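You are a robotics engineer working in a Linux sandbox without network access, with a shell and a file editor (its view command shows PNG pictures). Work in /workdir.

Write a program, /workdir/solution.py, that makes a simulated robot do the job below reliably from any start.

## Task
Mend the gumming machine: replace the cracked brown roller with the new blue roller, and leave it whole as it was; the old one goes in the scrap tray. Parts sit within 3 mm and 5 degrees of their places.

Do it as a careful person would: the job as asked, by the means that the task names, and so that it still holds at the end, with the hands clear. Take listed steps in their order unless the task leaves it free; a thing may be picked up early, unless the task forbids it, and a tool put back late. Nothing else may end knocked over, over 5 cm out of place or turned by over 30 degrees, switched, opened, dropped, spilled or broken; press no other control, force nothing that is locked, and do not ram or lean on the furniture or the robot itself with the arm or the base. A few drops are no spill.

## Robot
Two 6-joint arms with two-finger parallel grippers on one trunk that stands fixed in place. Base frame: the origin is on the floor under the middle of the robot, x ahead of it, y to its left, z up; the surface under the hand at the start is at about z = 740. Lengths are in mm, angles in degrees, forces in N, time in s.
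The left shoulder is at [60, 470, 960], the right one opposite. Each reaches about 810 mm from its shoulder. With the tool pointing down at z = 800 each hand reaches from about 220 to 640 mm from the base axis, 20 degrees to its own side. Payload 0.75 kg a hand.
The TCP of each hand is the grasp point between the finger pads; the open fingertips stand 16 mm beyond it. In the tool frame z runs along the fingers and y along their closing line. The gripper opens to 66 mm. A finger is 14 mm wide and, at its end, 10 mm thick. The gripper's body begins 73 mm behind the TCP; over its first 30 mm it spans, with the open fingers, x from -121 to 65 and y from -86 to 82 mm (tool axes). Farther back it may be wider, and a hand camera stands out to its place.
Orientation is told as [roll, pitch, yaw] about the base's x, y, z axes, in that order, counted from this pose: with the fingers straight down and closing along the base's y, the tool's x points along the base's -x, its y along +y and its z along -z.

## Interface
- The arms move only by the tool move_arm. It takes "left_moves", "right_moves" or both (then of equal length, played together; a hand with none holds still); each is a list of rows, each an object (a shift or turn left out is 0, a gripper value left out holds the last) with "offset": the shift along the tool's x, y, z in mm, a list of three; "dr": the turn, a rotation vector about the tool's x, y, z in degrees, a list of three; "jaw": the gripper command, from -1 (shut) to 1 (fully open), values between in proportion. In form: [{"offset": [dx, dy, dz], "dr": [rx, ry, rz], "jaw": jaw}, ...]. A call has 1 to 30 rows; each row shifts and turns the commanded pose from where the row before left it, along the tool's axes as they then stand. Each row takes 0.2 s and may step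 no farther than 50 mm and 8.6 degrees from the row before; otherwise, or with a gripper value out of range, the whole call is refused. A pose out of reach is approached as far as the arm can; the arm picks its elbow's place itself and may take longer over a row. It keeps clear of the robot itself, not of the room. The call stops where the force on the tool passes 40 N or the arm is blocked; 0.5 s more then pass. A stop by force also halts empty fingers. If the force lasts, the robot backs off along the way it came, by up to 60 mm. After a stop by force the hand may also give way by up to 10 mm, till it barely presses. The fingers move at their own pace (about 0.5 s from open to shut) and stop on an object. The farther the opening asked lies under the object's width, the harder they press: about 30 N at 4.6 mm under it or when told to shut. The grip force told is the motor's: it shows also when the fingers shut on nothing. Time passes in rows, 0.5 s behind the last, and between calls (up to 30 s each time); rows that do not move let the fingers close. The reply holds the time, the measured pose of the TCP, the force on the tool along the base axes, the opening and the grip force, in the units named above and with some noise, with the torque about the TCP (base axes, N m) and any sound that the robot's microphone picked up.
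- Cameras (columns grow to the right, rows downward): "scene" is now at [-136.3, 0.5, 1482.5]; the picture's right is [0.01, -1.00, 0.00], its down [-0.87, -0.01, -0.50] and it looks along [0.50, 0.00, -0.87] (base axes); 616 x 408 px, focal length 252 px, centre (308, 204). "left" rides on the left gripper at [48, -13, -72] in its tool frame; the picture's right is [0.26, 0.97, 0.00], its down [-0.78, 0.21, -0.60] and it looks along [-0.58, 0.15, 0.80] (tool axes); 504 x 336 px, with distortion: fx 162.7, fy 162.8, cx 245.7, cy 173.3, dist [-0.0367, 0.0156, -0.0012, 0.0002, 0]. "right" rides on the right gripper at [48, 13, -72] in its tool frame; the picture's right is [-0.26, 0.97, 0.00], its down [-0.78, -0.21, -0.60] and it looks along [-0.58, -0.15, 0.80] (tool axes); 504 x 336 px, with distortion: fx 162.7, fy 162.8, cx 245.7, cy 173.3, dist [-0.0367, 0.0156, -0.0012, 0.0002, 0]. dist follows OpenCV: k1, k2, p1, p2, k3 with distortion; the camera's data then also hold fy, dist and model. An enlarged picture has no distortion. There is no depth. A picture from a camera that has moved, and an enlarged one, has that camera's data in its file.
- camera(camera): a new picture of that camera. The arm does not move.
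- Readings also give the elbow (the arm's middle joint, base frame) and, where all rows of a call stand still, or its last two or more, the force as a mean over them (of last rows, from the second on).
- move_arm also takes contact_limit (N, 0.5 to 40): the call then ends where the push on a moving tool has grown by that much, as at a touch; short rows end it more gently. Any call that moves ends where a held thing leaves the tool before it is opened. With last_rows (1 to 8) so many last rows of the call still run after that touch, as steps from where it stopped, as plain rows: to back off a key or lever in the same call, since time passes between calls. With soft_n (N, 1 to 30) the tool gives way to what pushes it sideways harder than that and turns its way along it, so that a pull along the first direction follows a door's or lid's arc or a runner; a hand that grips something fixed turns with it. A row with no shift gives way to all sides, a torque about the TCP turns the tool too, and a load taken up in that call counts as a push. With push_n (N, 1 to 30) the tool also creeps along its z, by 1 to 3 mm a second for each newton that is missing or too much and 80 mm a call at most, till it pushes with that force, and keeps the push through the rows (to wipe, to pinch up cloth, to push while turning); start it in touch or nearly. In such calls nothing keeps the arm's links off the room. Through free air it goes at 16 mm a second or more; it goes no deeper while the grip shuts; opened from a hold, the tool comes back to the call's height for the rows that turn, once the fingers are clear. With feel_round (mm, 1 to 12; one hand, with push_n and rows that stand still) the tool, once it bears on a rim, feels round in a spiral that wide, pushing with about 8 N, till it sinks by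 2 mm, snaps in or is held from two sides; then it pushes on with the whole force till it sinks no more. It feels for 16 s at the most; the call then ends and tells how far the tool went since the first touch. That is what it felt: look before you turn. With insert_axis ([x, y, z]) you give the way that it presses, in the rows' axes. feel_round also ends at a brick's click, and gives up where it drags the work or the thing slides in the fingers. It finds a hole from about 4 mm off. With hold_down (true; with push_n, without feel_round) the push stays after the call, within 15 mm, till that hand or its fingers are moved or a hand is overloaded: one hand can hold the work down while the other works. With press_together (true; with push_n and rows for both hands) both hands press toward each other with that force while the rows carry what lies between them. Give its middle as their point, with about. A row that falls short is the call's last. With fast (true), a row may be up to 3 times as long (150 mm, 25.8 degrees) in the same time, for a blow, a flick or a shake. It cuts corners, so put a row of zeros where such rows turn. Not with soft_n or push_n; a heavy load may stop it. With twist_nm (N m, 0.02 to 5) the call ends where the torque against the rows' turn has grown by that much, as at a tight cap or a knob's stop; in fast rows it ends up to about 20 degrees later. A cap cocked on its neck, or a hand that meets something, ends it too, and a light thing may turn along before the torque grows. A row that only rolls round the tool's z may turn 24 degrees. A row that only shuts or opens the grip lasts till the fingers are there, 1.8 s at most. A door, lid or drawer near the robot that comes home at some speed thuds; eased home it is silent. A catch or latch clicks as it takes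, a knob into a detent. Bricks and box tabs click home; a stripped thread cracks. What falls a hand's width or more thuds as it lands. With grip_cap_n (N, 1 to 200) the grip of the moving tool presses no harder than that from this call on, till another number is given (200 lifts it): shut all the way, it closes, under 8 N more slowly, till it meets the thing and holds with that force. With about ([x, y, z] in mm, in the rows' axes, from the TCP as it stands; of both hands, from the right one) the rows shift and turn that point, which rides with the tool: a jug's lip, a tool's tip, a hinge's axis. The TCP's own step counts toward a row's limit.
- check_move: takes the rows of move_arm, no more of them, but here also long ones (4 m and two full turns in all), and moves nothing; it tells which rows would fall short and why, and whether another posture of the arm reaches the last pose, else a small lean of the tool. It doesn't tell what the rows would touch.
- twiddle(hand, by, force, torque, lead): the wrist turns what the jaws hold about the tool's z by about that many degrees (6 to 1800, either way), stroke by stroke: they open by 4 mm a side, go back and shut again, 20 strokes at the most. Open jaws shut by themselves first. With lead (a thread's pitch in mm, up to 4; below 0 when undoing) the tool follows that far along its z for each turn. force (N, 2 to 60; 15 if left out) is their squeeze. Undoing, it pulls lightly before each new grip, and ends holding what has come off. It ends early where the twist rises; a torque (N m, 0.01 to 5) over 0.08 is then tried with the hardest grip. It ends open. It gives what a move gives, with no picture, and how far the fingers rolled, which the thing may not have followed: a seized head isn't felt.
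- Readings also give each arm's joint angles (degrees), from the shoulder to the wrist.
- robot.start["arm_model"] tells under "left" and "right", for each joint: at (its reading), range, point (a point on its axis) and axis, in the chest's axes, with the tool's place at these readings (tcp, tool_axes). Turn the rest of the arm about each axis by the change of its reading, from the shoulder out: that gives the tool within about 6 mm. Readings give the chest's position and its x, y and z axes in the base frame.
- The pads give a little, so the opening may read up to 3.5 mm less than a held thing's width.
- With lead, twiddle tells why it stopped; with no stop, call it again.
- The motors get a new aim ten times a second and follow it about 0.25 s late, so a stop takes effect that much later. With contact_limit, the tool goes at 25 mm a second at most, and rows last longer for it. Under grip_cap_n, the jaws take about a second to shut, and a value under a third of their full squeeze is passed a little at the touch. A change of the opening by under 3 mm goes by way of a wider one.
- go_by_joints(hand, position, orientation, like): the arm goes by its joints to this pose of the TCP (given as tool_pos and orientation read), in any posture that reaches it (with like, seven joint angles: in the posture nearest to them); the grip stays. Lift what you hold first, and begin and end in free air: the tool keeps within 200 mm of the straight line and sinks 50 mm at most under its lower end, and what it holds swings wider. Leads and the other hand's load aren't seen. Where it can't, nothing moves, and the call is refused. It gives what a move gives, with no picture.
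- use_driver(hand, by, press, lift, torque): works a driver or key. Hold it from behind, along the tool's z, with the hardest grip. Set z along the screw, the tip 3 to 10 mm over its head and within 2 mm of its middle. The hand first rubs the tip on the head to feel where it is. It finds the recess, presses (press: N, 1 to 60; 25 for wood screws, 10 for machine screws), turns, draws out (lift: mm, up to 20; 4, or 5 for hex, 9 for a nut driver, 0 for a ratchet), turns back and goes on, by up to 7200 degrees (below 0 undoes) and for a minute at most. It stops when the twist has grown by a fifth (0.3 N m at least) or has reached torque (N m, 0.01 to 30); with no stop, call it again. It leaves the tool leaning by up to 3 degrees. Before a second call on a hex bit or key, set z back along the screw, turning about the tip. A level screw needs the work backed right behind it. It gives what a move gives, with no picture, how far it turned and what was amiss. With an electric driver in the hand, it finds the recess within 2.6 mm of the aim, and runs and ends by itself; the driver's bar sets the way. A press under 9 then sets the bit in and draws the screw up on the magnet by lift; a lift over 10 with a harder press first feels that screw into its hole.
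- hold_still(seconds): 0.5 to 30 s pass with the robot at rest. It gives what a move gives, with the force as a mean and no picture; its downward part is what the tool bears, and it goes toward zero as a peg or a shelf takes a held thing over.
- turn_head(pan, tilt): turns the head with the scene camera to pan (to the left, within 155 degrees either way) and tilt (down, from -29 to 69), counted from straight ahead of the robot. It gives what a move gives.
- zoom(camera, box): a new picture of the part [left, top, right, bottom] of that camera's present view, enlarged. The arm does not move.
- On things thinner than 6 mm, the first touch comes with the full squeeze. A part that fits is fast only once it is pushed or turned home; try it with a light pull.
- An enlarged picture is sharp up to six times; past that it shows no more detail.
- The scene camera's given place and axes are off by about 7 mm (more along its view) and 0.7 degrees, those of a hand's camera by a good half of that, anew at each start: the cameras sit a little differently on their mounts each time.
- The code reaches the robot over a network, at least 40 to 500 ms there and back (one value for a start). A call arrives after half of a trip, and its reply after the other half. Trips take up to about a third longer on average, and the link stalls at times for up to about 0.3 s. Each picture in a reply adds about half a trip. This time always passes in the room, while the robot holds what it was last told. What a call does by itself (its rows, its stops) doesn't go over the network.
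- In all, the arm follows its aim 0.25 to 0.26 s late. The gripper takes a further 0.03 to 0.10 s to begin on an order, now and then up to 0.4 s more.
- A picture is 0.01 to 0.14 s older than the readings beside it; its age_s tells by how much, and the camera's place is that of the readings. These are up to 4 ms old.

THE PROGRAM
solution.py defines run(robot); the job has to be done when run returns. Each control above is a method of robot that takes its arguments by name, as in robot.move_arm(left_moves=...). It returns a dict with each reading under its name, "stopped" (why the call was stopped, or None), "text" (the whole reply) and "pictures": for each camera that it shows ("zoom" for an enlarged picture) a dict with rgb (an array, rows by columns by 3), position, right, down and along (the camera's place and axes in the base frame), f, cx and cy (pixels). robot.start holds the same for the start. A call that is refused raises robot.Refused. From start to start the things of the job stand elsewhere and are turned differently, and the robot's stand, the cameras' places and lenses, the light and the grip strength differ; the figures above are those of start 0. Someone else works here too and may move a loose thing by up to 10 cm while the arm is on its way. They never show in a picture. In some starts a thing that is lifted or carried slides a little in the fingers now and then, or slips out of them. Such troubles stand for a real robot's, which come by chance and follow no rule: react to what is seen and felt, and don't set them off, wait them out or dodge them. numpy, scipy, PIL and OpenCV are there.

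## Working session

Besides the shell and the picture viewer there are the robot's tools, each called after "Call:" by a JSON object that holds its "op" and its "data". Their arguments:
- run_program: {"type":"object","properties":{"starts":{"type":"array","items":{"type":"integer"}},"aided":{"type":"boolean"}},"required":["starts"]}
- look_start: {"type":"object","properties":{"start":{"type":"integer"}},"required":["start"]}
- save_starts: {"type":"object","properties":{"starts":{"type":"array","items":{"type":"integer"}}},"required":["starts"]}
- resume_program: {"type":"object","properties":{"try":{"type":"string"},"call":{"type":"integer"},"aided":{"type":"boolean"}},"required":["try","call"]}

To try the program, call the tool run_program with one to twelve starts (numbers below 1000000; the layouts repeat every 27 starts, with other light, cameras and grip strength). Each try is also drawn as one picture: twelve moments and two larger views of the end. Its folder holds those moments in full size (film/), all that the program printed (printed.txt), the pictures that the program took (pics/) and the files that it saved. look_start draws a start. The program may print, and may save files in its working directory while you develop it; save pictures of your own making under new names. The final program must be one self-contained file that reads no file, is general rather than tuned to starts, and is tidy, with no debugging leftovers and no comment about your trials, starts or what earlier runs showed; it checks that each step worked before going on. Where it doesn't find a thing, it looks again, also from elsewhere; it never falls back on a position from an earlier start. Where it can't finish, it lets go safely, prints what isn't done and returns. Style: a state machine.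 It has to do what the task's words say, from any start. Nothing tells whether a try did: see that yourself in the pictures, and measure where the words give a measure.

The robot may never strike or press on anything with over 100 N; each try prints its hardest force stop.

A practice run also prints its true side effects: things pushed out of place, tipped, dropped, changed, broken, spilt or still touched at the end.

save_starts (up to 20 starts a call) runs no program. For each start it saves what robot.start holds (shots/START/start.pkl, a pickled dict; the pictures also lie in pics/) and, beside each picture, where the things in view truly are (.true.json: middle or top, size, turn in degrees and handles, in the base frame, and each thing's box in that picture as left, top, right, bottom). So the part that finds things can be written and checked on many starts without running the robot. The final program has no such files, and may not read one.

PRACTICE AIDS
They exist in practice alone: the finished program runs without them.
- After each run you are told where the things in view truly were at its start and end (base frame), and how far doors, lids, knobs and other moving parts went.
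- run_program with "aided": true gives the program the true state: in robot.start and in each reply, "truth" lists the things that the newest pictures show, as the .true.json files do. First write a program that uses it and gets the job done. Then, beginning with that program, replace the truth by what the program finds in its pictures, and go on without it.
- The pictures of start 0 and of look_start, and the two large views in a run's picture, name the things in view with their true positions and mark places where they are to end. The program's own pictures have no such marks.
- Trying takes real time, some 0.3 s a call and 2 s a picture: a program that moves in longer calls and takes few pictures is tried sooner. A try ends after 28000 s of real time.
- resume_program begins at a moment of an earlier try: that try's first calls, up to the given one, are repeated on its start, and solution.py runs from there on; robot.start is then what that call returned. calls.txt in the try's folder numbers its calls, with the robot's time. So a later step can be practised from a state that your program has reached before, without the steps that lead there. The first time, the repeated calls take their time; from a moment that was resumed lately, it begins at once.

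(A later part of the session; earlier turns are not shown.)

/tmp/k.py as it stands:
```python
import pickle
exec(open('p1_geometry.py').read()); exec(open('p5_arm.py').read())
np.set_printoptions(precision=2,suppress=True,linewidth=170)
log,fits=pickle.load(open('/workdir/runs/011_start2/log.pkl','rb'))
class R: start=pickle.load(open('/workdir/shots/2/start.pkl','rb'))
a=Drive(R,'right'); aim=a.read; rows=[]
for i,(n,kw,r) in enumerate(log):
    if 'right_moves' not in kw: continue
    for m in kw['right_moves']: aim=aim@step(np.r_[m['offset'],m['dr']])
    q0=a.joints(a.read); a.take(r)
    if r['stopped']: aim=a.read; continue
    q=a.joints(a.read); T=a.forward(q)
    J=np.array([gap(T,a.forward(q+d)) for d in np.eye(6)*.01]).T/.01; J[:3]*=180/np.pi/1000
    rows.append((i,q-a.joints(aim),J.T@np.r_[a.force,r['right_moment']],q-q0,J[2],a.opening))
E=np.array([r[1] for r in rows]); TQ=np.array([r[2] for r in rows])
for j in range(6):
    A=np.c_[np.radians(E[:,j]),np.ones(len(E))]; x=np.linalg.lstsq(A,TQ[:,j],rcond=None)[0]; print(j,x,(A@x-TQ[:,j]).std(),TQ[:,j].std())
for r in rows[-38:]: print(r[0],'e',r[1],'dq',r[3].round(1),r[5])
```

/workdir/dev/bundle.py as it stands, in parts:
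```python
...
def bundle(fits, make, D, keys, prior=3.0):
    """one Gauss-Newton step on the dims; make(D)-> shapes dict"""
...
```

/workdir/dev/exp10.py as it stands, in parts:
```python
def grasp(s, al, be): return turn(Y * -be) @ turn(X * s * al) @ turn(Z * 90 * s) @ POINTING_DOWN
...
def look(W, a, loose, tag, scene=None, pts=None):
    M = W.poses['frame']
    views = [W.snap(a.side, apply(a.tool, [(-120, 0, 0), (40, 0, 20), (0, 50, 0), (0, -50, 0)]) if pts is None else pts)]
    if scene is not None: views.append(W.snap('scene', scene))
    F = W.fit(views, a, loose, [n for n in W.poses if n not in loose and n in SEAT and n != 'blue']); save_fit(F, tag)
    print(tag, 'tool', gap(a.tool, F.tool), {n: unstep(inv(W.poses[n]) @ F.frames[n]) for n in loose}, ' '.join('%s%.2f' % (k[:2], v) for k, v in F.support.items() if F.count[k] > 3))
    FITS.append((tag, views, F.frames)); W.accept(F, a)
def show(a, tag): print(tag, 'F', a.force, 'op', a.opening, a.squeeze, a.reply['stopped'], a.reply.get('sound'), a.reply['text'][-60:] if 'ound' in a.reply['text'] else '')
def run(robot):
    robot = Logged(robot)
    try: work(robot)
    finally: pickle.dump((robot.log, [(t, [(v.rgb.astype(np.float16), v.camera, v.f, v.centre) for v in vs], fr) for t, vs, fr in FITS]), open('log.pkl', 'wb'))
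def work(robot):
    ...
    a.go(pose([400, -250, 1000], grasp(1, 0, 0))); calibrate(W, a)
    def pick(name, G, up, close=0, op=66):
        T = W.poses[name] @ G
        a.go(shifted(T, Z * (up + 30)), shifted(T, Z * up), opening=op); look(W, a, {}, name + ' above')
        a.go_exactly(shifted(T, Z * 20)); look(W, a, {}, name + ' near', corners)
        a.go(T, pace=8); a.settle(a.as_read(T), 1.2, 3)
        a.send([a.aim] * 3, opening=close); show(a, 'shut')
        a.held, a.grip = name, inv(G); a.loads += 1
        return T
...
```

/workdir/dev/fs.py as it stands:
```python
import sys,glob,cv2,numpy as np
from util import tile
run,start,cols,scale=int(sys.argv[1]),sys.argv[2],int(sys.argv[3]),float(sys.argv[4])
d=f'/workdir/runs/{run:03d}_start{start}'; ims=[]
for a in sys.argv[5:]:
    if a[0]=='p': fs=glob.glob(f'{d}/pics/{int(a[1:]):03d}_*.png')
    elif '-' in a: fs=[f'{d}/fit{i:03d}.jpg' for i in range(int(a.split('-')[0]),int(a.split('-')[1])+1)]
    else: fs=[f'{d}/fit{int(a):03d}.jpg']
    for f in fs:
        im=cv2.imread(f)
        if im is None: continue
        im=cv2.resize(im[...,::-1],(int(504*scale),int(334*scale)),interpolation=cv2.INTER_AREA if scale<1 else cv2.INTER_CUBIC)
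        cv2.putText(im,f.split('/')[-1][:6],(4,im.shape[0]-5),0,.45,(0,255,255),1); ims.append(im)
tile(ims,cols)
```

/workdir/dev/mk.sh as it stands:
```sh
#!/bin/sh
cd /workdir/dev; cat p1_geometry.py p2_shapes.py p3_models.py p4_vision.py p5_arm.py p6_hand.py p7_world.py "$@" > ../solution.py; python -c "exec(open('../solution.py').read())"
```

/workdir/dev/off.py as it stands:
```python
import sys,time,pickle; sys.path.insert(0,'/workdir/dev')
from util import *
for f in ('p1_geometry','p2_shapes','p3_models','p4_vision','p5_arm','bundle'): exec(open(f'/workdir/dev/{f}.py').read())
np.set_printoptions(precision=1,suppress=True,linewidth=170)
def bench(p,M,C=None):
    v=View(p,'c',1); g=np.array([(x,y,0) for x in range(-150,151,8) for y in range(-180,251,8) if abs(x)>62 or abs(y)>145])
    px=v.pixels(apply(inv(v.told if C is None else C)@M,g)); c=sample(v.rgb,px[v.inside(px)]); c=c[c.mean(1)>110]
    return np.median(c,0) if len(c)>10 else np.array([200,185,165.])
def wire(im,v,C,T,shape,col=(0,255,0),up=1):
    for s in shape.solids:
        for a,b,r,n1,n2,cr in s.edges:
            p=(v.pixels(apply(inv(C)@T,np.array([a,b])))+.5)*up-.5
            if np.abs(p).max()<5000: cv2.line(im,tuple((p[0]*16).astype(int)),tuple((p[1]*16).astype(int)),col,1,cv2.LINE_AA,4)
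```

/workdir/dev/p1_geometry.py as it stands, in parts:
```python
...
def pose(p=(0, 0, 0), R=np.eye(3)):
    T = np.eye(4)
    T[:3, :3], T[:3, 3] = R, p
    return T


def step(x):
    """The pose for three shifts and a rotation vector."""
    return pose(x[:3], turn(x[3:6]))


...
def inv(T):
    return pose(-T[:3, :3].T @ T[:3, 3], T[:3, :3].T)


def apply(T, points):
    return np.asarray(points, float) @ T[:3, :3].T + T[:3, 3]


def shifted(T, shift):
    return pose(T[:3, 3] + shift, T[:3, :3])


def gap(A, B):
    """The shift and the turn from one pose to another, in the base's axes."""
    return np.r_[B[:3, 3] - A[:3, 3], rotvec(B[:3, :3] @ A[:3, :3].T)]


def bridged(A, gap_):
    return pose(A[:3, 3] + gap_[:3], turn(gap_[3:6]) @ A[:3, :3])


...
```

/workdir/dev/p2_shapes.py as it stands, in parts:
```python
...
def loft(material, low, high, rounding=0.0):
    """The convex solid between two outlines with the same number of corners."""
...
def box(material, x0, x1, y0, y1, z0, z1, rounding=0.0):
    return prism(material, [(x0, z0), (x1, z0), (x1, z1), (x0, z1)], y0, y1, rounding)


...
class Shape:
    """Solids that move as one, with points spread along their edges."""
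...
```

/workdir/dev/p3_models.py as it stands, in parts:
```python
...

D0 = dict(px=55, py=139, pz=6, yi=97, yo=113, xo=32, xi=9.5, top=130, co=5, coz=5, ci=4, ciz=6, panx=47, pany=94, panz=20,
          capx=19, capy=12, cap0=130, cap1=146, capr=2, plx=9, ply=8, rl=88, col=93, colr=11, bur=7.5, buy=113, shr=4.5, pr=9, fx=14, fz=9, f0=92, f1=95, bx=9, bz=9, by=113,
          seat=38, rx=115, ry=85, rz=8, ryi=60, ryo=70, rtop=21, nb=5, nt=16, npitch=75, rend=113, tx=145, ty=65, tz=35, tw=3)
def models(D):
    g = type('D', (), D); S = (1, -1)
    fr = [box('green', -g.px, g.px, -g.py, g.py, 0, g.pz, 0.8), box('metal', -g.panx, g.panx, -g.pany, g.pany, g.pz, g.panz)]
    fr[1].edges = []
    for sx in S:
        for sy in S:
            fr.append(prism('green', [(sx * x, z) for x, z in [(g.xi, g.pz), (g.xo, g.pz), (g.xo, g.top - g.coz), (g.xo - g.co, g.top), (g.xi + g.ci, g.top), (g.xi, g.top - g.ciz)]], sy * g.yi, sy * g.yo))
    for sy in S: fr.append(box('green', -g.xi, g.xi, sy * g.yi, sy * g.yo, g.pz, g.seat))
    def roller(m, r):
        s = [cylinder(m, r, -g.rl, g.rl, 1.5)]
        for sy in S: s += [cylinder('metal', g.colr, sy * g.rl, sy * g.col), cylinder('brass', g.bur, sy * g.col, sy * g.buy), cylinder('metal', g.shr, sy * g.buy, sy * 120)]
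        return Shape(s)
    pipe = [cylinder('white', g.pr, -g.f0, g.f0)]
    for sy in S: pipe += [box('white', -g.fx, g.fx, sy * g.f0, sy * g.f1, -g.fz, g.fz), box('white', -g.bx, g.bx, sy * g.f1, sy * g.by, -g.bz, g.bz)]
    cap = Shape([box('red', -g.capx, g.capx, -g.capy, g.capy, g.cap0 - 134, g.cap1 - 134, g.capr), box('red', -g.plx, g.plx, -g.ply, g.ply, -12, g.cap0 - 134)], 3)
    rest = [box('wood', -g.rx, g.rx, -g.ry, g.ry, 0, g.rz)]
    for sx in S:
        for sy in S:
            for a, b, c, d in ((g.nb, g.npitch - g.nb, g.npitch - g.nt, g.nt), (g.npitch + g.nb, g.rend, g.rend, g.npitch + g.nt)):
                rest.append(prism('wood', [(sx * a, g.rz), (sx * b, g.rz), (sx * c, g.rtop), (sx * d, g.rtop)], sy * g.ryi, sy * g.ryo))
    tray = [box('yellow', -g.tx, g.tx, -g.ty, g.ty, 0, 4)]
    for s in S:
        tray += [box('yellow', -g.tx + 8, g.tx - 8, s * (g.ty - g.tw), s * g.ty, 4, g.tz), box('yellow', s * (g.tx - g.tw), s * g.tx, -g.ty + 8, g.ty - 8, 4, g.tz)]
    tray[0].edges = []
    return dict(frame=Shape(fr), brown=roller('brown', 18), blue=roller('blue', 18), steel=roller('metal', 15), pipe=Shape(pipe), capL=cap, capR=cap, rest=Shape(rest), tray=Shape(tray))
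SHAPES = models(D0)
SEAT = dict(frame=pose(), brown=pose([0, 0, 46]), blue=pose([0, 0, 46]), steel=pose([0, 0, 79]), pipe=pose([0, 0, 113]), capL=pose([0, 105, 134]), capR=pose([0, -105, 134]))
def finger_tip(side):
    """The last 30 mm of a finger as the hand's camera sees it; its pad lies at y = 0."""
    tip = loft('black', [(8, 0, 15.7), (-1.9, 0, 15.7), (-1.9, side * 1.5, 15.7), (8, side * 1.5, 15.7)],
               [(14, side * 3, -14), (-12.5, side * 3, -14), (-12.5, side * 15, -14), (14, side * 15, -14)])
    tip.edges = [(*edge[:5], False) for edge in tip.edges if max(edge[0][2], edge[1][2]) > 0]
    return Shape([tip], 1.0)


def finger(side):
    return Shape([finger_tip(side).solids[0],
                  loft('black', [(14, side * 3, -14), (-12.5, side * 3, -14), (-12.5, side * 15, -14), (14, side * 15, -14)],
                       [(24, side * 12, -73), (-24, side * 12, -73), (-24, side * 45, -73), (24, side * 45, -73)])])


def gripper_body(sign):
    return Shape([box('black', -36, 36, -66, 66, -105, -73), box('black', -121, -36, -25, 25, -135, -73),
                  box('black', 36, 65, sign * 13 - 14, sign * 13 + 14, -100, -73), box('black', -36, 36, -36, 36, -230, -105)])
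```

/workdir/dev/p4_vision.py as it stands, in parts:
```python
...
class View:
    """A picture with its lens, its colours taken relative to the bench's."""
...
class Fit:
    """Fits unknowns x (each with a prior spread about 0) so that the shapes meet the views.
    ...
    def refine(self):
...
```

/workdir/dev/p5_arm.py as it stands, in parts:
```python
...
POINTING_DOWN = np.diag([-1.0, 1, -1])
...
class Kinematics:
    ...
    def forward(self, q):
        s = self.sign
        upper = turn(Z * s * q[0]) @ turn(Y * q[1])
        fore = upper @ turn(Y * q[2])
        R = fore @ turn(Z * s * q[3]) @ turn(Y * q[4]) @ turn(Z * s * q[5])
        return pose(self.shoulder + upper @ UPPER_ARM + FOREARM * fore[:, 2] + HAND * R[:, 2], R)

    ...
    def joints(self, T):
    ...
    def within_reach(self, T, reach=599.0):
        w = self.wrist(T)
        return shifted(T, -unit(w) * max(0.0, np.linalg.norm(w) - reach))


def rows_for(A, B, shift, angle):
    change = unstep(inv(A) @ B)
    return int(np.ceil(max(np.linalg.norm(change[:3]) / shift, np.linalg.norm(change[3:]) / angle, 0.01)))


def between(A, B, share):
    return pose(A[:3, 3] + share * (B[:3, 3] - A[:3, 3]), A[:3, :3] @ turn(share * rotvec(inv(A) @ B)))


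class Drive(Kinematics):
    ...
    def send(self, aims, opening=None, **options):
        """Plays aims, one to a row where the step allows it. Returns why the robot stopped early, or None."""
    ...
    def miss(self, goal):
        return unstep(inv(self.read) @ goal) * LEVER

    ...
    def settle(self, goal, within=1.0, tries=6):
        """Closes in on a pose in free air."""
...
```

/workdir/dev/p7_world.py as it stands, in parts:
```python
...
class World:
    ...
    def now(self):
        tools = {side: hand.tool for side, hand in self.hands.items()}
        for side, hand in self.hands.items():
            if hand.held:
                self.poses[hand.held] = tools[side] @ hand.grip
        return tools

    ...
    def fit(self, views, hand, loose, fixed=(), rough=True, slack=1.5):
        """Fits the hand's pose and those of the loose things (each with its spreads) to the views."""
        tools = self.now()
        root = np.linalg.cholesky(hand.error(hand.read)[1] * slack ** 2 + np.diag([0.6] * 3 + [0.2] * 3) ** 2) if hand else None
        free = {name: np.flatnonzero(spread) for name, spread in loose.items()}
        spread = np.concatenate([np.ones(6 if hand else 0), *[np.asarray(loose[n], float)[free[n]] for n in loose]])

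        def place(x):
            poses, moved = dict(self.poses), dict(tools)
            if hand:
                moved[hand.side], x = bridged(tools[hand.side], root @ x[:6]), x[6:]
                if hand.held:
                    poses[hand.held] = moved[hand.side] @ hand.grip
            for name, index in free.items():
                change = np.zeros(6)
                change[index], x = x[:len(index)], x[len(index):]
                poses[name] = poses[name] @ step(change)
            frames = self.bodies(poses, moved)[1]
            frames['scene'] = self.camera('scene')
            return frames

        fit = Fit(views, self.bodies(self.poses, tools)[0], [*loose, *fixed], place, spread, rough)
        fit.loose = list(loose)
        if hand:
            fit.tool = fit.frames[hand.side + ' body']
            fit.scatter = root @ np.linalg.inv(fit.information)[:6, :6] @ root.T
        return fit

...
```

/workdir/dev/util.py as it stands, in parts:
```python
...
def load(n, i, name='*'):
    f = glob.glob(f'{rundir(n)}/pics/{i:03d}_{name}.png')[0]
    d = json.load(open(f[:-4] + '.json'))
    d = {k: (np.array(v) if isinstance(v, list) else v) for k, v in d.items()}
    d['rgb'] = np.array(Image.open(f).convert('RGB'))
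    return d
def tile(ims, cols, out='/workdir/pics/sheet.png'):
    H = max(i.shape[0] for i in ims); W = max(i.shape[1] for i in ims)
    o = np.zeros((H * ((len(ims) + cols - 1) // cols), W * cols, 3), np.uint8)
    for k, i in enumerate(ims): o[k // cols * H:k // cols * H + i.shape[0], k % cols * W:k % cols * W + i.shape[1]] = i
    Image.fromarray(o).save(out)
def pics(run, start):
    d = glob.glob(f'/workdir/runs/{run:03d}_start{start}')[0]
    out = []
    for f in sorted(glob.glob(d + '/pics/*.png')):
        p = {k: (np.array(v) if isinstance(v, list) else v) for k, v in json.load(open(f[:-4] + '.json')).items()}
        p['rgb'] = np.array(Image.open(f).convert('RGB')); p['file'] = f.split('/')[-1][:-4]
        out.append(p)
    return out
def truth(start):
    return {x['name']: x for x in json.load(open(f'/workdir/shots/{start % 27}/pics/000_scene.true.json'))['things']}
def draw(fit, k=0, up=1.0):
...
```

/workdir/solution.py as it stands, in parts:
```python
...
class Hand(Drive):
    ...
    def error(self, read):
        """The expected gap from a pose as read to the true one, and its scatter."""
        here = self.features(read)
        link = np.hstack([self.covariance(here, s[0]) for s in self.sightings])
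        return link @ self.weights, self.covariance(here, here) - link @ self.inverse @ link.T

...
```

View /workdir/pics/sheet.png

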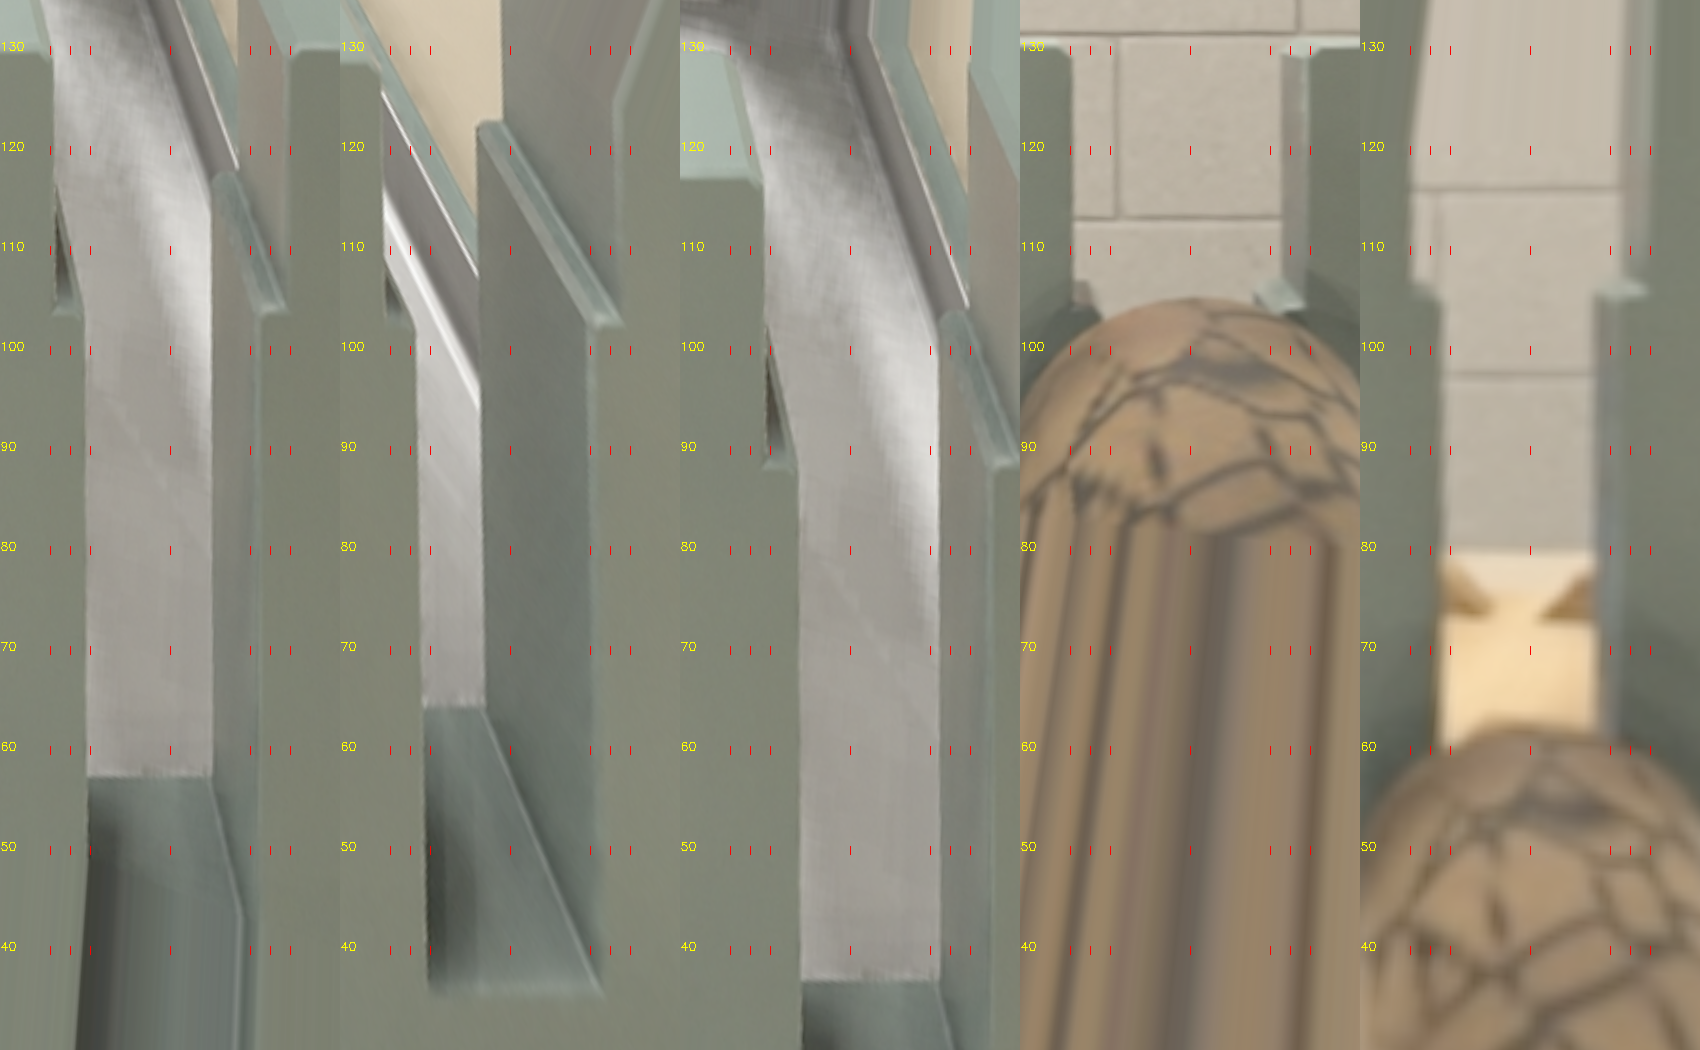

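```bash
cd /workdir/dev && cat > a14.py <<'EOF'
exec(open('/workdir/dev/off.py').read())
P={int(p['file'][:3]):p for p in pics(11,2)}; M=pose([452,-55,740])
log,fits=pickle.load(open('/workdir/runs/011_start2/log.pkl','rb'))
def finger(s):
    return Shape([loft('black',[(8,0,16),(-4,0,16),(-4,s*4,16),(8,s*4,16)],[(16,s*0,-25),(-14,s*0,-25),(-14,s*24,-25),(16,s*24,-25)]),
                  loft('black',[(16,s*0,-25),(-14,s*0,-25),(-14,s*24,-25),(16,s*24,-25)],[(30,s*10,-73),(-25,s*10,-73),(-25,s*52,-73),(30,s*52,-73)])])
body=Shape([box('black',-30,36,-66,66,-105,-73),box('black',-121,-65,-23,23,-125,-73),box('black',43,65,2,24,-90,-68),box('black',-30,30,-30,30,-200,-105)])
ims=[]
for tag,vs,fr in fits:
    if len(vs)<2: continue
    i=[k for k,p in P.items() if abs(p['f']-vs[1][2][0])<1e-3 and abs(p['cx']-.5-vs[1][3][0])<1e-3 and abs(p['cy']-.5-vs[1][3][1])<1e-3]
    i=[k for k in i if np.abs(np.corrcoef(P[k]['rgb'][::8,::8,1].ravel(),vs[1][0][::8,::8,1].ravel().astype(float))[0,1])>.97][0]
    if i not in (31,36,130,151,120,72): continue
    v=View(P[i],'c',1); up=1.0
    im=(255*(cv2.resize(P[i]['rgb'],None,fx=up,fy=up,interpolation=cv2.INTER_CUBIC)/255)**.6).astype(np.uint8)
    wire(im,v,fr['scene'],fr['right body'],body,up=up); wire(im,v,fr['scene'],fr['right +'],finger(1),(255,255,0),up); wire(im,v,fr['scene'],fr['right -'],finger(-1),(0,255,255),up); ims.append(im)
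    if i==151: print(apply(inv(M)@fr['right body'],[[54,13,-78],[65,13,-68],[0,0,0]]))
tile(ims,3)
EOF
python a14.py
```

```text
[[-17.6 -85.9 140. ]
 [-17.  -93.6 127.3]
 [ -0.7 -12.2  81.1]]
```

View /workdir/pics/sheet.png

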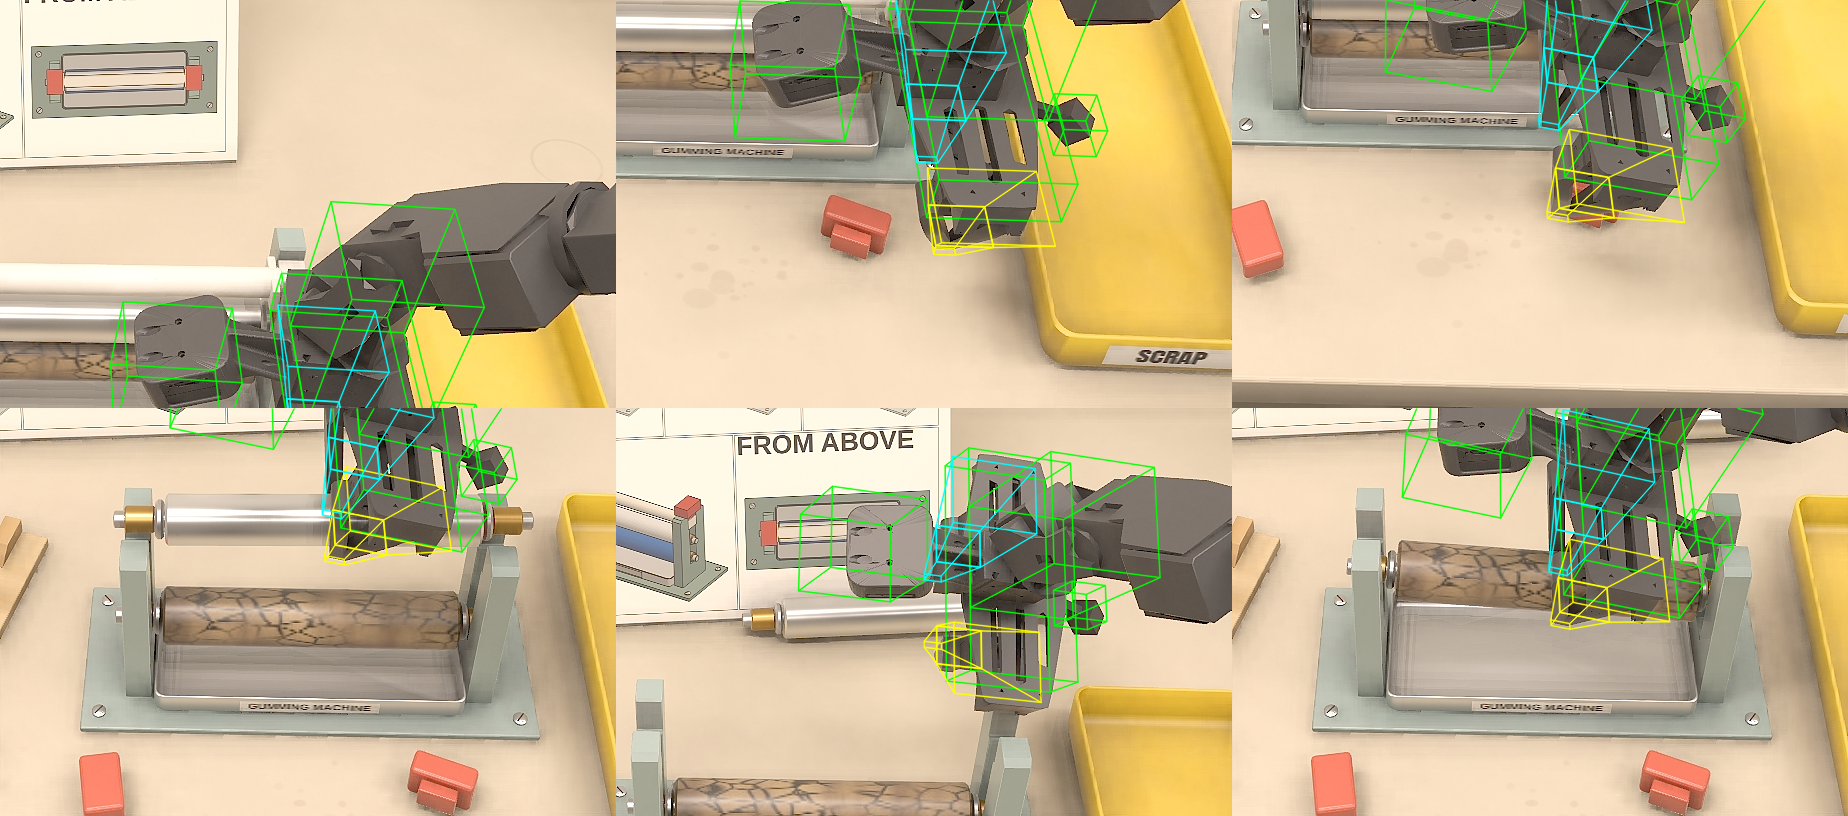

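```bash
cd /workdir/dev && cat > p6_hand.py <<'EOF'


class Hand(Drive):
    """An arm with what its camera has shown of where the fingers truly are."""

    # Spreads of the joints' zero errors, of the tool's shift and turn on the wrist and of the shoulder's place,
    FAULTS = np.array([2, 2.5, 3.5, 5, 3.5, 3.5, 2, 2, 2.5, 0.6, 0.6, 0.6, 7, 7, 3])
    LOCAL = np.diag([1.2, 1.2, 1.2, 0.3, 0.3, 0.3]) ** 2      # and of what these leave unexplained.

    def __init__(self, robot, side):
        super().__init__(robot, side)
        self.lens = View(robot.start['pictures'][side], side, 1)
        self.mount = self.told_mount = inv(self.read) @ self.lens.told
        self.held, self.grip, self.loads = None, None, 0
        self.faults, self.sightings = np.zeros(len(self.FAULTS)), []
        typical = pose((430, -self.sign * 150, 900), POINTING_DOWN)
        self.note(typical, typical, np.diag([10, 10, 10, 30, 30, 30]) ** 2.0)

    def pictured(self, picture):
        """A picture's camera data tell how the motors read when it was taken."""
        self.read = View(picture, self.side, 1).told @ inv(self.told_mount)

    def modelled(self, q, faults):
        x = faults * self.FAULTS
        return shifted(self.forward(q + x[:6]) @ step(x[6:12]), x[12:])

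    def slopes(self, q):
        base = self.modelled(q, self.faults)
        return np.array([gap(base, self.modelled(q, self.faults + d)) for d in np.eye(len(self.faults)) * 0.01]).T * 100

    def likeness(self, q, load):
        """How far the unexplained error at these joint angles goes with that at each sighting."""
        apart = np.sum((np.array([s[0] for s in self.sightings]) - q) ** 2, 1)
        same = np.array([s[1] == load for s in self.sightings])
        return np.exp(-apart / 1250) * (0.8 + 0.2 * same) + 0.15 * np.exp(-apart / 18) * same

    def note(self, read, true, scatter):
        """Takes up that the tool was seen at the true pose while the motors read the other."""
        self.sightings = self.sightings[:1] + self.sightings[1:][-29:]
        self.sightings.append((self.joints(read), self.loads, true, scatter + np.diag([0.25] * 3 + [0.07] * 3) ** 2))
        rest = np.kron([self.likeness(*s[:2]) for s in self.sightings], self.LOCAL)
        rest += linalg.block_diag(*[s[3] for s in self.sightings])
        for _ in range(3 if len(self.sightings) < 5 else 1):
            self.table = np.vstack([self.slopes(s[0]) for s in self.sightings])
            misses = np.concatenate([gap(self.modelled(s[0], self.faults), s[2]) for s in self.sightings])
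            self.inverse = np.linalg.inv(self.table @ self.table.T + rest)
            self.weights = self.inverse @ (misses + self.table @ self.faults)
            self.faults = self.table.T @ self.weights

    def truly(self, q):
        local = self.LOCAL @ (self.likeness(q, self.loads) @ self.weights.reshape(-1, 6))
        return bridged(self.modelled(q, self.faults), local)

    @property
    def tool(self):
        return self.truly(self.joints(self.read))

    def doubt(self):
        """The scatter of the tool's true pose."""
        q = self.joints(self.read)
        slopes = self.slopes(q)
        link = slopes @ self.table.T + np.kron(self.likeness(q, self.loads), self.LOCAL)
        return slopes @ slopes.T + 1.15 * self.LOCAL - link @ self.inverse @ link.T

    def joints_for(self, true):
        """The readings at which the tool truly has a pose, or comes nearest to it."""
        x = self.faults * self.FAULTS
        goal = true
        for _ in range(3):
            bare = shifted(goal, -x[12:]) @ inv(step(x[6:12]))
            q = self.joints(self.within_reach(bare, 604)) - x[:6]
            goal = bridged(true, gap(self.truly(q), self.modelled(q, self.faults)))
        return q

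    def as_read(self, true):
        return self.forward(self.joints_for(true))

    def go(self, *path, pace=35.0, **options):
        """Moves the true tool along straight lines through the poses."""
        reads, last = [], self.tool
        for goal in path:
            count = rows_for(last, goal, 70, 25)
            reads += [self.as_read(between(last, goal, (i + 1) / count)) for i in range(count)]
            last = goal
        return self.run(reads, pace, **options)

    def go_exactly(self, goal, within=1.2, tries=4):
        if np.linalg.norm(self.miss(self.as_read(goal))) > 4:
            stopped = self.go(goal, pace=12)
            if stopped:
                return stopped
        return self.settle(self.as_read(goal), within, tries)
EOF
python - <<'EOF'
s=open('p7_world.py').read()
s=s.replace("hand.error(hand.read)[1] * slack","hand.doubt() * slack")
open('p7_world.py','w').write(s)
s=open('p3_models.py').read()
s=s.replace("xi=9.5,","xi=11.7, xs=8.7, ledge=104,").replace("ci=4, ciz=6,","ci=1, ciz=1,").replace("bur=7.5","bur=8").replace("plx=9,","plx=11,").replace("bx=9,","bx=10.5,")
s=s.replace('''    for sy in S: fr.append(box('green', -g.xi, g.xi, sy * g.yi, sy * g.yo, g.pz, g.seat))''','''            fr.append(box('green', sx * g.xs, sx * g.xi, sy * g.yi, sy * g.yo, g.pz, g.ledge))
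    for sy in S: fr.append(box('green', -g.xs, g.xs, sy * g.yi, sy * g.yo, g.pz, g.seat))''')
s=s[:s.index('def finger(side)')]+'''def finger(side):
    return Shape([finger_tip(side).solids[0],
                  loft('black', [(14, side * 3, -14), (-12.5, side * 3, -14), (-12.5, side * 15, -14), (14, side * 15, -14)],
                       [(26, side * 12, -73), (-26, side * 12, -73), (-26, side * 45, -73), (26, side * 45, -73)])])


def gripper_body(sign):
    return Shape([box('black', -28, 28, -86, 86, -102, -73), box('black', -121, -28, -24, 24, -135, -80),
                  box('black', 42, 66, sign * 13 - 11, sign * 13 + 11, -90, -68), box('black', -32, 32, -32, 32, -230, -102)])
'''
open('p3_models.py','w').write(s)
s=open('exp10.py').read()
s=s[:s.index("    def pick(")]+'''    look(W, a, {}, 'first', pts=corners)
    def pick(name, G, up, close=0, op=66):
        T = W.poses[name] @ G
        a.go(shifted(T, Z * (up + 30)), shifted(T, Z * up), opening=op); look(W, a, {}, name + ' above')
        a.go_exactly(shifted(T, Z * 20)); look(W, a, {}, name + ' near')
        a.go(T, pace=8); a.settle(a.as_read(T), 1.2, 3)
        a.send([a.aim] * 3, opening=close); show(a, 'shut')
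        a.held, a.grip = name, inv(G); a.loads += 1
        return T
    P = M @ pose([-130, -60, 16], grasp(1, 0, 0))
    a.go(shifted(P, Z * 200), shifted(P, Z * 15), opening=0); look(W, a, {}, 'bench', pts=corners)
    for dz in (6, 3, 0, -3, -6, -9, -12, -15, -18):
        a.send([shifted(a.aim, -Z * 3)]) if dz < 6 else a.go(shifted(P, Z * dz), pace=5)
        show(a, 'press %d %s' % (dz, a.tool[:3, 3] - P[:3, 3]))
        if a.reply['stopped']: break
    a.go(shifted(P, Z * 30), pace=10, free=False); a.go(shifted(P, Z * 200))
    G = pose([0, 0, 14], grasp(1, 0, 0)); name = 'capR'
    T = pick(name, G, 45)
    for dz in (2, 4, 6, 8, 10, 14, 22):
        a.go(shifted(T, Z * dz), pace=5, free=False); show(a, 'pull%d %s' % (dz, a.tool[:3, 3] - T[:3, 3]))
    look(W, a, {name: [.5, 2, 2, 4, 1, 1]}, name + ' held', apply(W.poses[name], SHAPES[name].corners * 3))
    T = M @ SEAT[name] @ inv(a.grip)
    a.go_exactly(shifted(T, Z * 14))
    for dz in (8, 4, 0):
        a.go(shifted(T, Z * dz), pace=5, free=False); show(a, 'push%d %s' % (dz, a.tool[:3, 3] - T[:3, 3]))
    for k in range(6):
        a.send([shifted(a.aim, -Z * 3)]); show(a, 'more%d %s' % (k, a.tool[:3, 3] - T[:3, 3]))
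        if a.reply['stopped']: break
    a.go(a.tool, free=False); a.send([a.aim] * 2, opening=55); W.now(); a.held = None; a.loads += 1
    a.go(shifted(T, Z * 40), pace=15); look(W, a, {name: [2, 2, 2, 2, 2, 3]}, 'set', apply(W.poses[name], SHAPES[name].corners * 3))
'''
s=s.replace("""a.reply.get('sound'), a.reply['text'][-60:] if 'ound' in a.reply['text'] else '')""","""[l for l in a.reply['text'].split('\\n') if 'ound' in l or 'click' in l or 'heard' in l] or '')""")
s=s.replace("print(tag, 'tool', gap(a.tool, F.tool),","False and print(tag, 'tool', gap(a.tool, F.tool),")
s=s.replace("def show(a, tag): print(tag, 'F', a.force, 'op', a.opening, a.squeeze, a.reply['stopped'],","def show(a, tag): print(tag, 'F', a.force, 'op', a.opening, (a.reply['stopped'] or '')[30:90],")
open('exp10.py','w').write(s)
EOF
./mk.sh devlog.py exp10.py
```

```text
(no output)
```

Call:
{"op": "run_program", "data": {"starts": [2], "aided": true}}

```text
start 2: the program ran to its end; ended at 58 s after 53 calls; force stops 1, the hardest at 40 N; side effects: none; picture: runs/012_start2/film.png
truly, at the start (base frame, mm): new blue roller middle [388.0, 254.0, 770.0], turned -106.0 degrees; steel roller middle [452.0, -55.0, 819.0], turned -90.0 degrees; gum pipe middle [452.0, -55.0, 853.0], turned -90.0 degrees; keeper cap middle [452.0, 50.0, 874.0], turned -90.0 degrees; keeper cap middle [452.0, -160.0, 874.0], turned -90.0 degrees; cracked brown roller middle [452.0, -55.0, 786.0], turned -90.0 degrees; scrap top [426.0, -293.0, 744.0], turned -91.0 degrees; roller rest middle [460.0, 233.0, 750.0], turned -106.0 degrees; scrap tray middle [426.0, -293.0, 757.0], turned -91.0 degrees; leaflet middle [747.0, 54.0, 873.0], turned -86.0 degrees
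truly, at the end (base frame, mm): new blue roller middle [388.0, 254.0, 770.0], turned -106.0 degrees; steel roller middle [452.0, -55.0, 819.0], turned -90.0 degrees; gum pipe middle [452.0, -55.0, 853.0], turned -90.0 degrees; keeper cap middle [452.0, 50.0, 874.0], turned -90.0 degrees; keeper cap middle [452.0, -160.0, 874.0], turned -90.0 degrees; cracked brown roller middle [452.0, -55.0, 786.0], turned -90.0 degrees; scrap top [426.0, -293.0, 744.0], turned -91.0 degrees; scrap tray middle [426.0, -293.0, 757.0], turned -91.0 degrees; leaflet middle [747.0, 54.0, 873.0], turned -86.0 degrees; roller rest middle [460.0, 233.0, 750.0], turned -106.0 degrees; head clamp bar middle [502.0, -533.0, 746.0], turned -90.0 degrees; test plate middle [377.0, -533.0, 749.0], turned -90.0 degrees; tail clamp bar middle [557.0, -555.0, 747.0], turned -90.0 degrees
scene [ 0.2  0.4 16.3 -0.3 -0.2  0.2]
mount [ 2.3  1.3 -2. ]
press 6 [1.7 1.1 6.1] F [-0.2  0.5  2.3] op 0.1  
press 3 [ 1.  -0.1  2.9] F [-0.1  0.1  2.4] op 0.1  
press 0 [ 0.9 -0.2 -0.2] F [-0.9  0.8  2.6] op 0.1  
press -3 [ 0.9 -0.6 -2.5] F [-2.  -2.   7.6] op 0.1  
press -6 [ 1.  -0.6 -2.5] F [-5.1 -7.3 14.1] op 0.1  
press -9 [ 1.1 -0.6 -2.4] F [-7.1 -8.9 19.3] op 0.1  
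press -12 [ 1.2 -0.6 -2.4] F [-7.7 -9.6 25. ] op 0.1  
press -15 [ 1.3 -0.6 -2.3] F [-11.4 -14.9  29.8] op 0.1  
press -18 [ 0.5 -0.8 -2.6] F [-2.4 -2.3 -0.7] op 0.1  the force on the tool passed its limit at 40 N (the reading 
shut F [ 1.1 -0.4  2.5] op 37.1  
pull2 [-0.9 -0.4 -0.2] F [ 0.7  1.5 -2.1] op 37.1  ['heard: pop']
pull4 [-0.5 -0.1  2.7] F [ 1.3  0.3 -3.5] op 37.1  
pull6 [-0.7  0.   4.5] F [-0.4  0.2 -3.6] op 37.1  
pull8 [-1.   0.1  6.9] F [ 1.3  0.3 -2.4] op 37.1  
pull10 [-1.4 -0.4  7.6] F [ 0.4  0.6 -3.7] op 37.1  
pull14 [-0.9  0.8 11.8] F [-0.6 -0.4 -3.6] op 37.1  
pull22 [-1.   0.6 20. ] F [ 0.7  0.4 -3.5] op 37.1  
push8 [-1.8  0.6  8.1] F [0.6 1.5 1. ] op 37.1  
push4 [-1.3  0.6  5.7] F [0.  0.1 2. ] op 37.1  
push0 [-0.5  1.3  1.7] F [0.8 1.5 3.8] op 37.1  
more0 [-0.4  1.2  0.8] F [1.7 2.4 7.6] op 37.1  
more1 [-0.1  1.5  0.9] F [-1.2 -1.   8.7] op 37.1  
more2 [-0.1  1.4  0.3] F [-4.4 -2.5 11.3] op 37.1  ['heard: snap']
more3 [-0.1  1.2  0.2] F [-4.6 -2.2 16.5] op 37.1  
more4 [0.  1.  0.2] F [-3.3 -2.6 19.6] op 37.1  
more5 [0.1 1.1 0.1] F [-3.9 -3.7 23. ] op 37.1
```

```bash
cd /workdir/dev && sed -i 's/011_start2/012_start2/; s/^for r in rows\[-38.*//' /tmp/k.py && python /tmp/k.py; python - <<'EOF'
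import pickle
log,fits=pickle.load(open('/workdir/runs/012_start2/log.pkl','rb'))
for n,kw,r in log:
    if 'heard' in r.get('text',''): print({k:v for k,v in r.items() if 'heard' in k or 'sound' in k}, [k for k in r])
EOF
python fs.py 12 2 4 0.95 2-11
```

```text
0 [31.63  0.08] 0.25170880673977764 0.27904049854760254
1 [179.92  -0.53] 1.4973232112987562 3.3045439917924124
2 [114.14  -0.78] 0.7946132502369704 1.4076966668606712
3 [-6.07  0.01] 0.12082637313704314 0.12286278571476031
4 [79.99  0.35] 0.6615145104219867 1.102646187230666
5 [8.73 0.05] 0.03891956382142027 0.06371779078765369
{'heard': 'pop'} ['stopped', 'text', 'time', 'left_tool_pos', 'left_orientation', 'left_ft_force', 'left_moment', 'left_opening', 'left_grasp_force', 'left_joint angles', 'left_elbow', 'right_tool_pos', 'right_orientation', 'right_ft_force', 'right_moment', 'right_opening', 'right_grasp_force', 'right_joint angles', 'right_elbow', "right joints allow a turn about the tool's z of", 'chest position', 'chest axes', 'head pan, tilt', 'heard', 'stops so far', 'truth']
{'heard': 'snap'} ['stopped', 'text', 'time', 'left_tool_pos', 'left_orientation', 'left_ft_force', 'left_moment', 'left_opening', 'left_grasp_force', 'left_joint angles', 'left_elbow', 'right_tool_pos', 'right_orientation', 'right_ft_force', 'right_moment', 'right_opening', 'right_grasp_force', 'right_joint angles', 'right_elbow', "right joints allow a turn about the tool's z of", 'chest position', 'chest axes', 'head pan, tilt', 'heard', 'stops so far', 'truth'][ WARN:0@0.102] global loadsave.cpp:275 findDecoder imread_('/workdir/runs/012_start2/fit010.jpg'): can't open/read file: check file path/integrity
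[ WARN:0@0.103] global loadsave.cpp:275 findDecoder imread_('/workdir/runs/012_start2/fit011.jpg'): can't open/read file: check file path/integrity
```

View /workdir/pics/sheet.png

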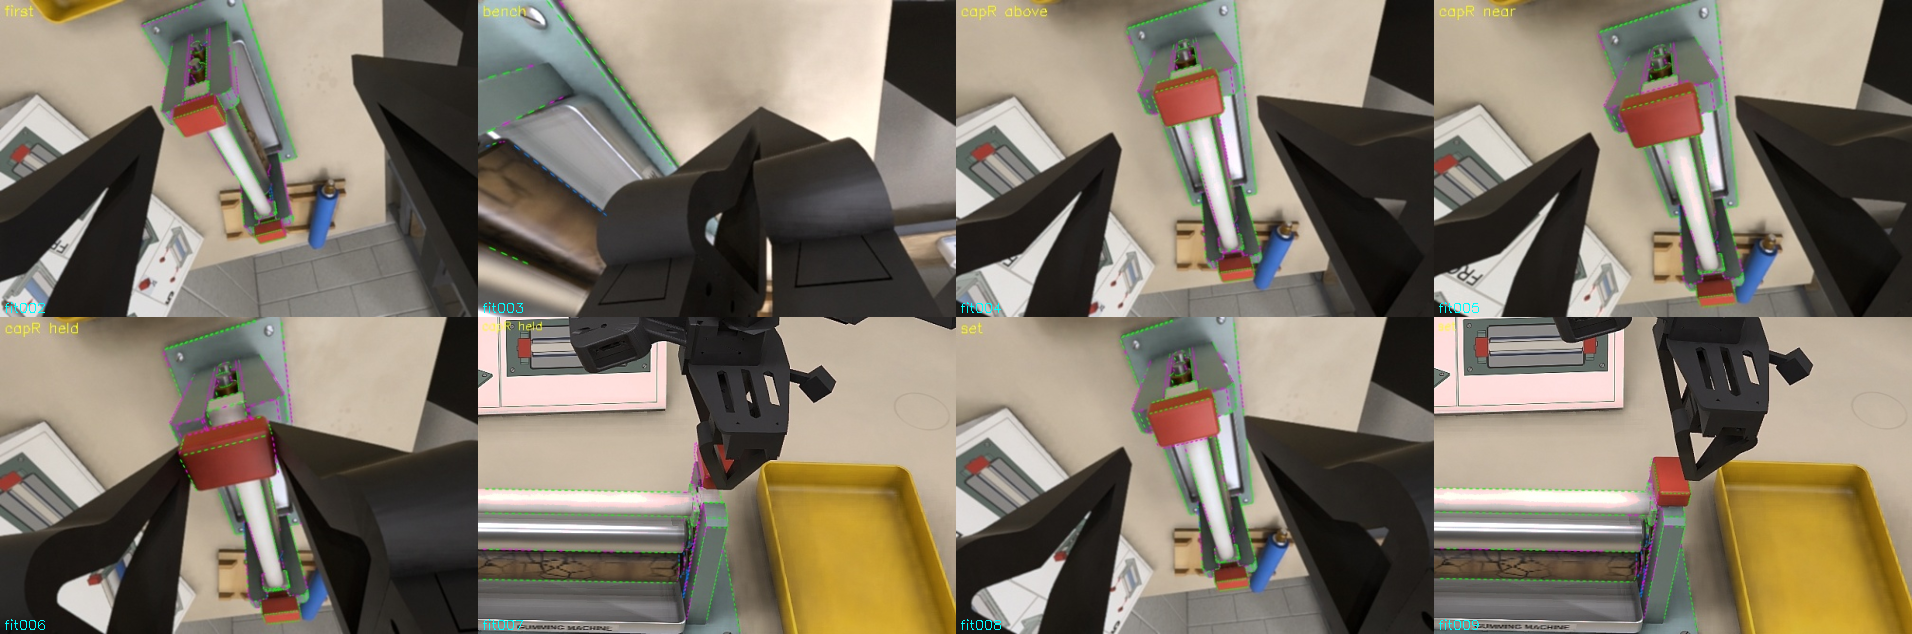

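```bash
cd /workdir/dev && cat > a15.py <<'EOF'
exec(open('/workdir/dev/off.py').read())
def mkview(t):
    v=View.__new__(View); v.rgb=t[0].astype(np.float32); v.camera='c'; v.f=t[2]; v.centre=t[3]; v.dist=np.zeros(5); v.size=np.array(v.rgb.shape[1::-1]); return v
M=pose([452,-55,740]); items=[]
ALL=['frame','brown','steel','pipe','capL','capR']
for run,want in ((12,{'first':ALL,'capR above':ALL,'capR near':ALL}),(11,{'steel above':ALL[:3],'steel near':ALL[:3],'brown above':ALL[:2],'brown near':ALL[:2]})):
    for tag,vs,fr in pickle.load(open(f'/workdir/runs/{run:03d}_start2/log.pkl','rb'))[1]:
        if tag in want:
            for t in vs: items.append((mkview(t),fr[t[1]],M,want[tag]))
P={int(p['file'][:3]):p for p in pics(11,2)}; out=pickle.load(open('/tmp/c12.pkl','rb'))
for i in (160,161,164,165): items.append((View(P[i],'c',bench(P[161],M,out[161])),out[i],M,['frame']))
items.append((View(P[156],'c',bench(P[156],M)),fr['scene'],M,['frame']))
items.append((View(P[3],'c',bench(P[3],M)),fr['scene'],M,ALL))
for s in (7,9,1,6):
    Q=pics(5,s); Ms=pose(np.array(truth(s)['steel roller']['centre'])-[0,0,79])
    for i in (4,7,9):
        v=View(Q[i],'c',bench(Q[i],Ms)); C=v.told; piv=pose(C[:3,3]+60*C[:3,2]*(i!=4)); sh={k:SHAPES[k] for k in ALL}
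        F=Fit([v],sh,ALL,lambda x:{**{k:Ms@SEAT[k] for k in ALL},'c':piv@step(x)@inv(piv)@C},[9,9,9,4,4,4] if i!=4 else [5,5,9,.5,.5,.5])
        if F.support['frame']>.55: items.append((v,F.frames['c'],Ms,ALL))
pickle.dump([(v.__dict__,*r) for v,*r in items],open('/tmp/items.pkl','wb')); print(len(items))
EOF
python a15.py; cat > a16.py <<'EOF'
exec(open('/workdir/dev/off.py').read())
items=[]
for d,*r in pickle.load(open('/tmp/items.pkl','rb')):
    v=View.__new__(View); v.__dict__=d; items.append([v,*r])
D=dict(D0); keys='px py pz yi yo xo xi xs ledge top co coz seat capx capy cap0 cap1 capr plx ply rl col colr bur shr pr fx fz f0 f1 bx bz by'.split()
for it in range(3):
    S=models(D); fits=[]
    for item in items:
        v,C,M,names=item
        F=Fit([v],{k:S[k] for k in names},names,(lambda C,M,names:lambda x:{**{k:M@SEAT[k] for k in names},'c':C@step(x)})(C,M,names),[1.5,1.5,2.5,.3,.3,.3],False); item[1]=F.frames['c']; fits.append(F)
    D,sd=bundle(fits,models,D,keys,1.0); print(np.mean([F.support['frame'] for F in fits]))
print(' '.join('%s=%.1f(%.2f)'%(k,D[k],sd[k]) for k in keys))
ims=[]
for k in (1,2,3,6,9,13): F=fits[k]; F.refine(); ims.append(cv2.resize(draw(F,0,1.25),(630,415)))
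tile(ims,3)
EOF
python a16.py
```

```text
27
0.6711986712027376
0.69090041152453
0.690056665762794
px=54.9(0.03) py=139.4(0.05) pz=6.1(0.07) yi=97.2(0.05) yo=112.8(0.05) xo=31.8(0.04) xi=11.7(0.06) xs=8.7(0.05) ledge=103.9(0.26) top=130.2(0.09) co=3.9(0.08) coz=4.1(0.11) seat=38.0(0.27) capx=18.8(0.07) capy=11.8(0.08) cap0=130.7(0.25) cap1=145.8(0.14) capr=2.4(0.38) plx=11.7(0.29) ply=6.5(0.27) rl=89.4(0.10) col=92.6(0.13) colr=11.4(0.36) bur=7.8(0.24) shr=4.9(0.14) pr=9.0(0.02) fx=14.2(0.10) fz=9.1(0.17) f0=91.5(0.07) f1=95.5(0.10) bx=10.8(0.24) bz=7.7(0.22) by=113.3(0.13)
```

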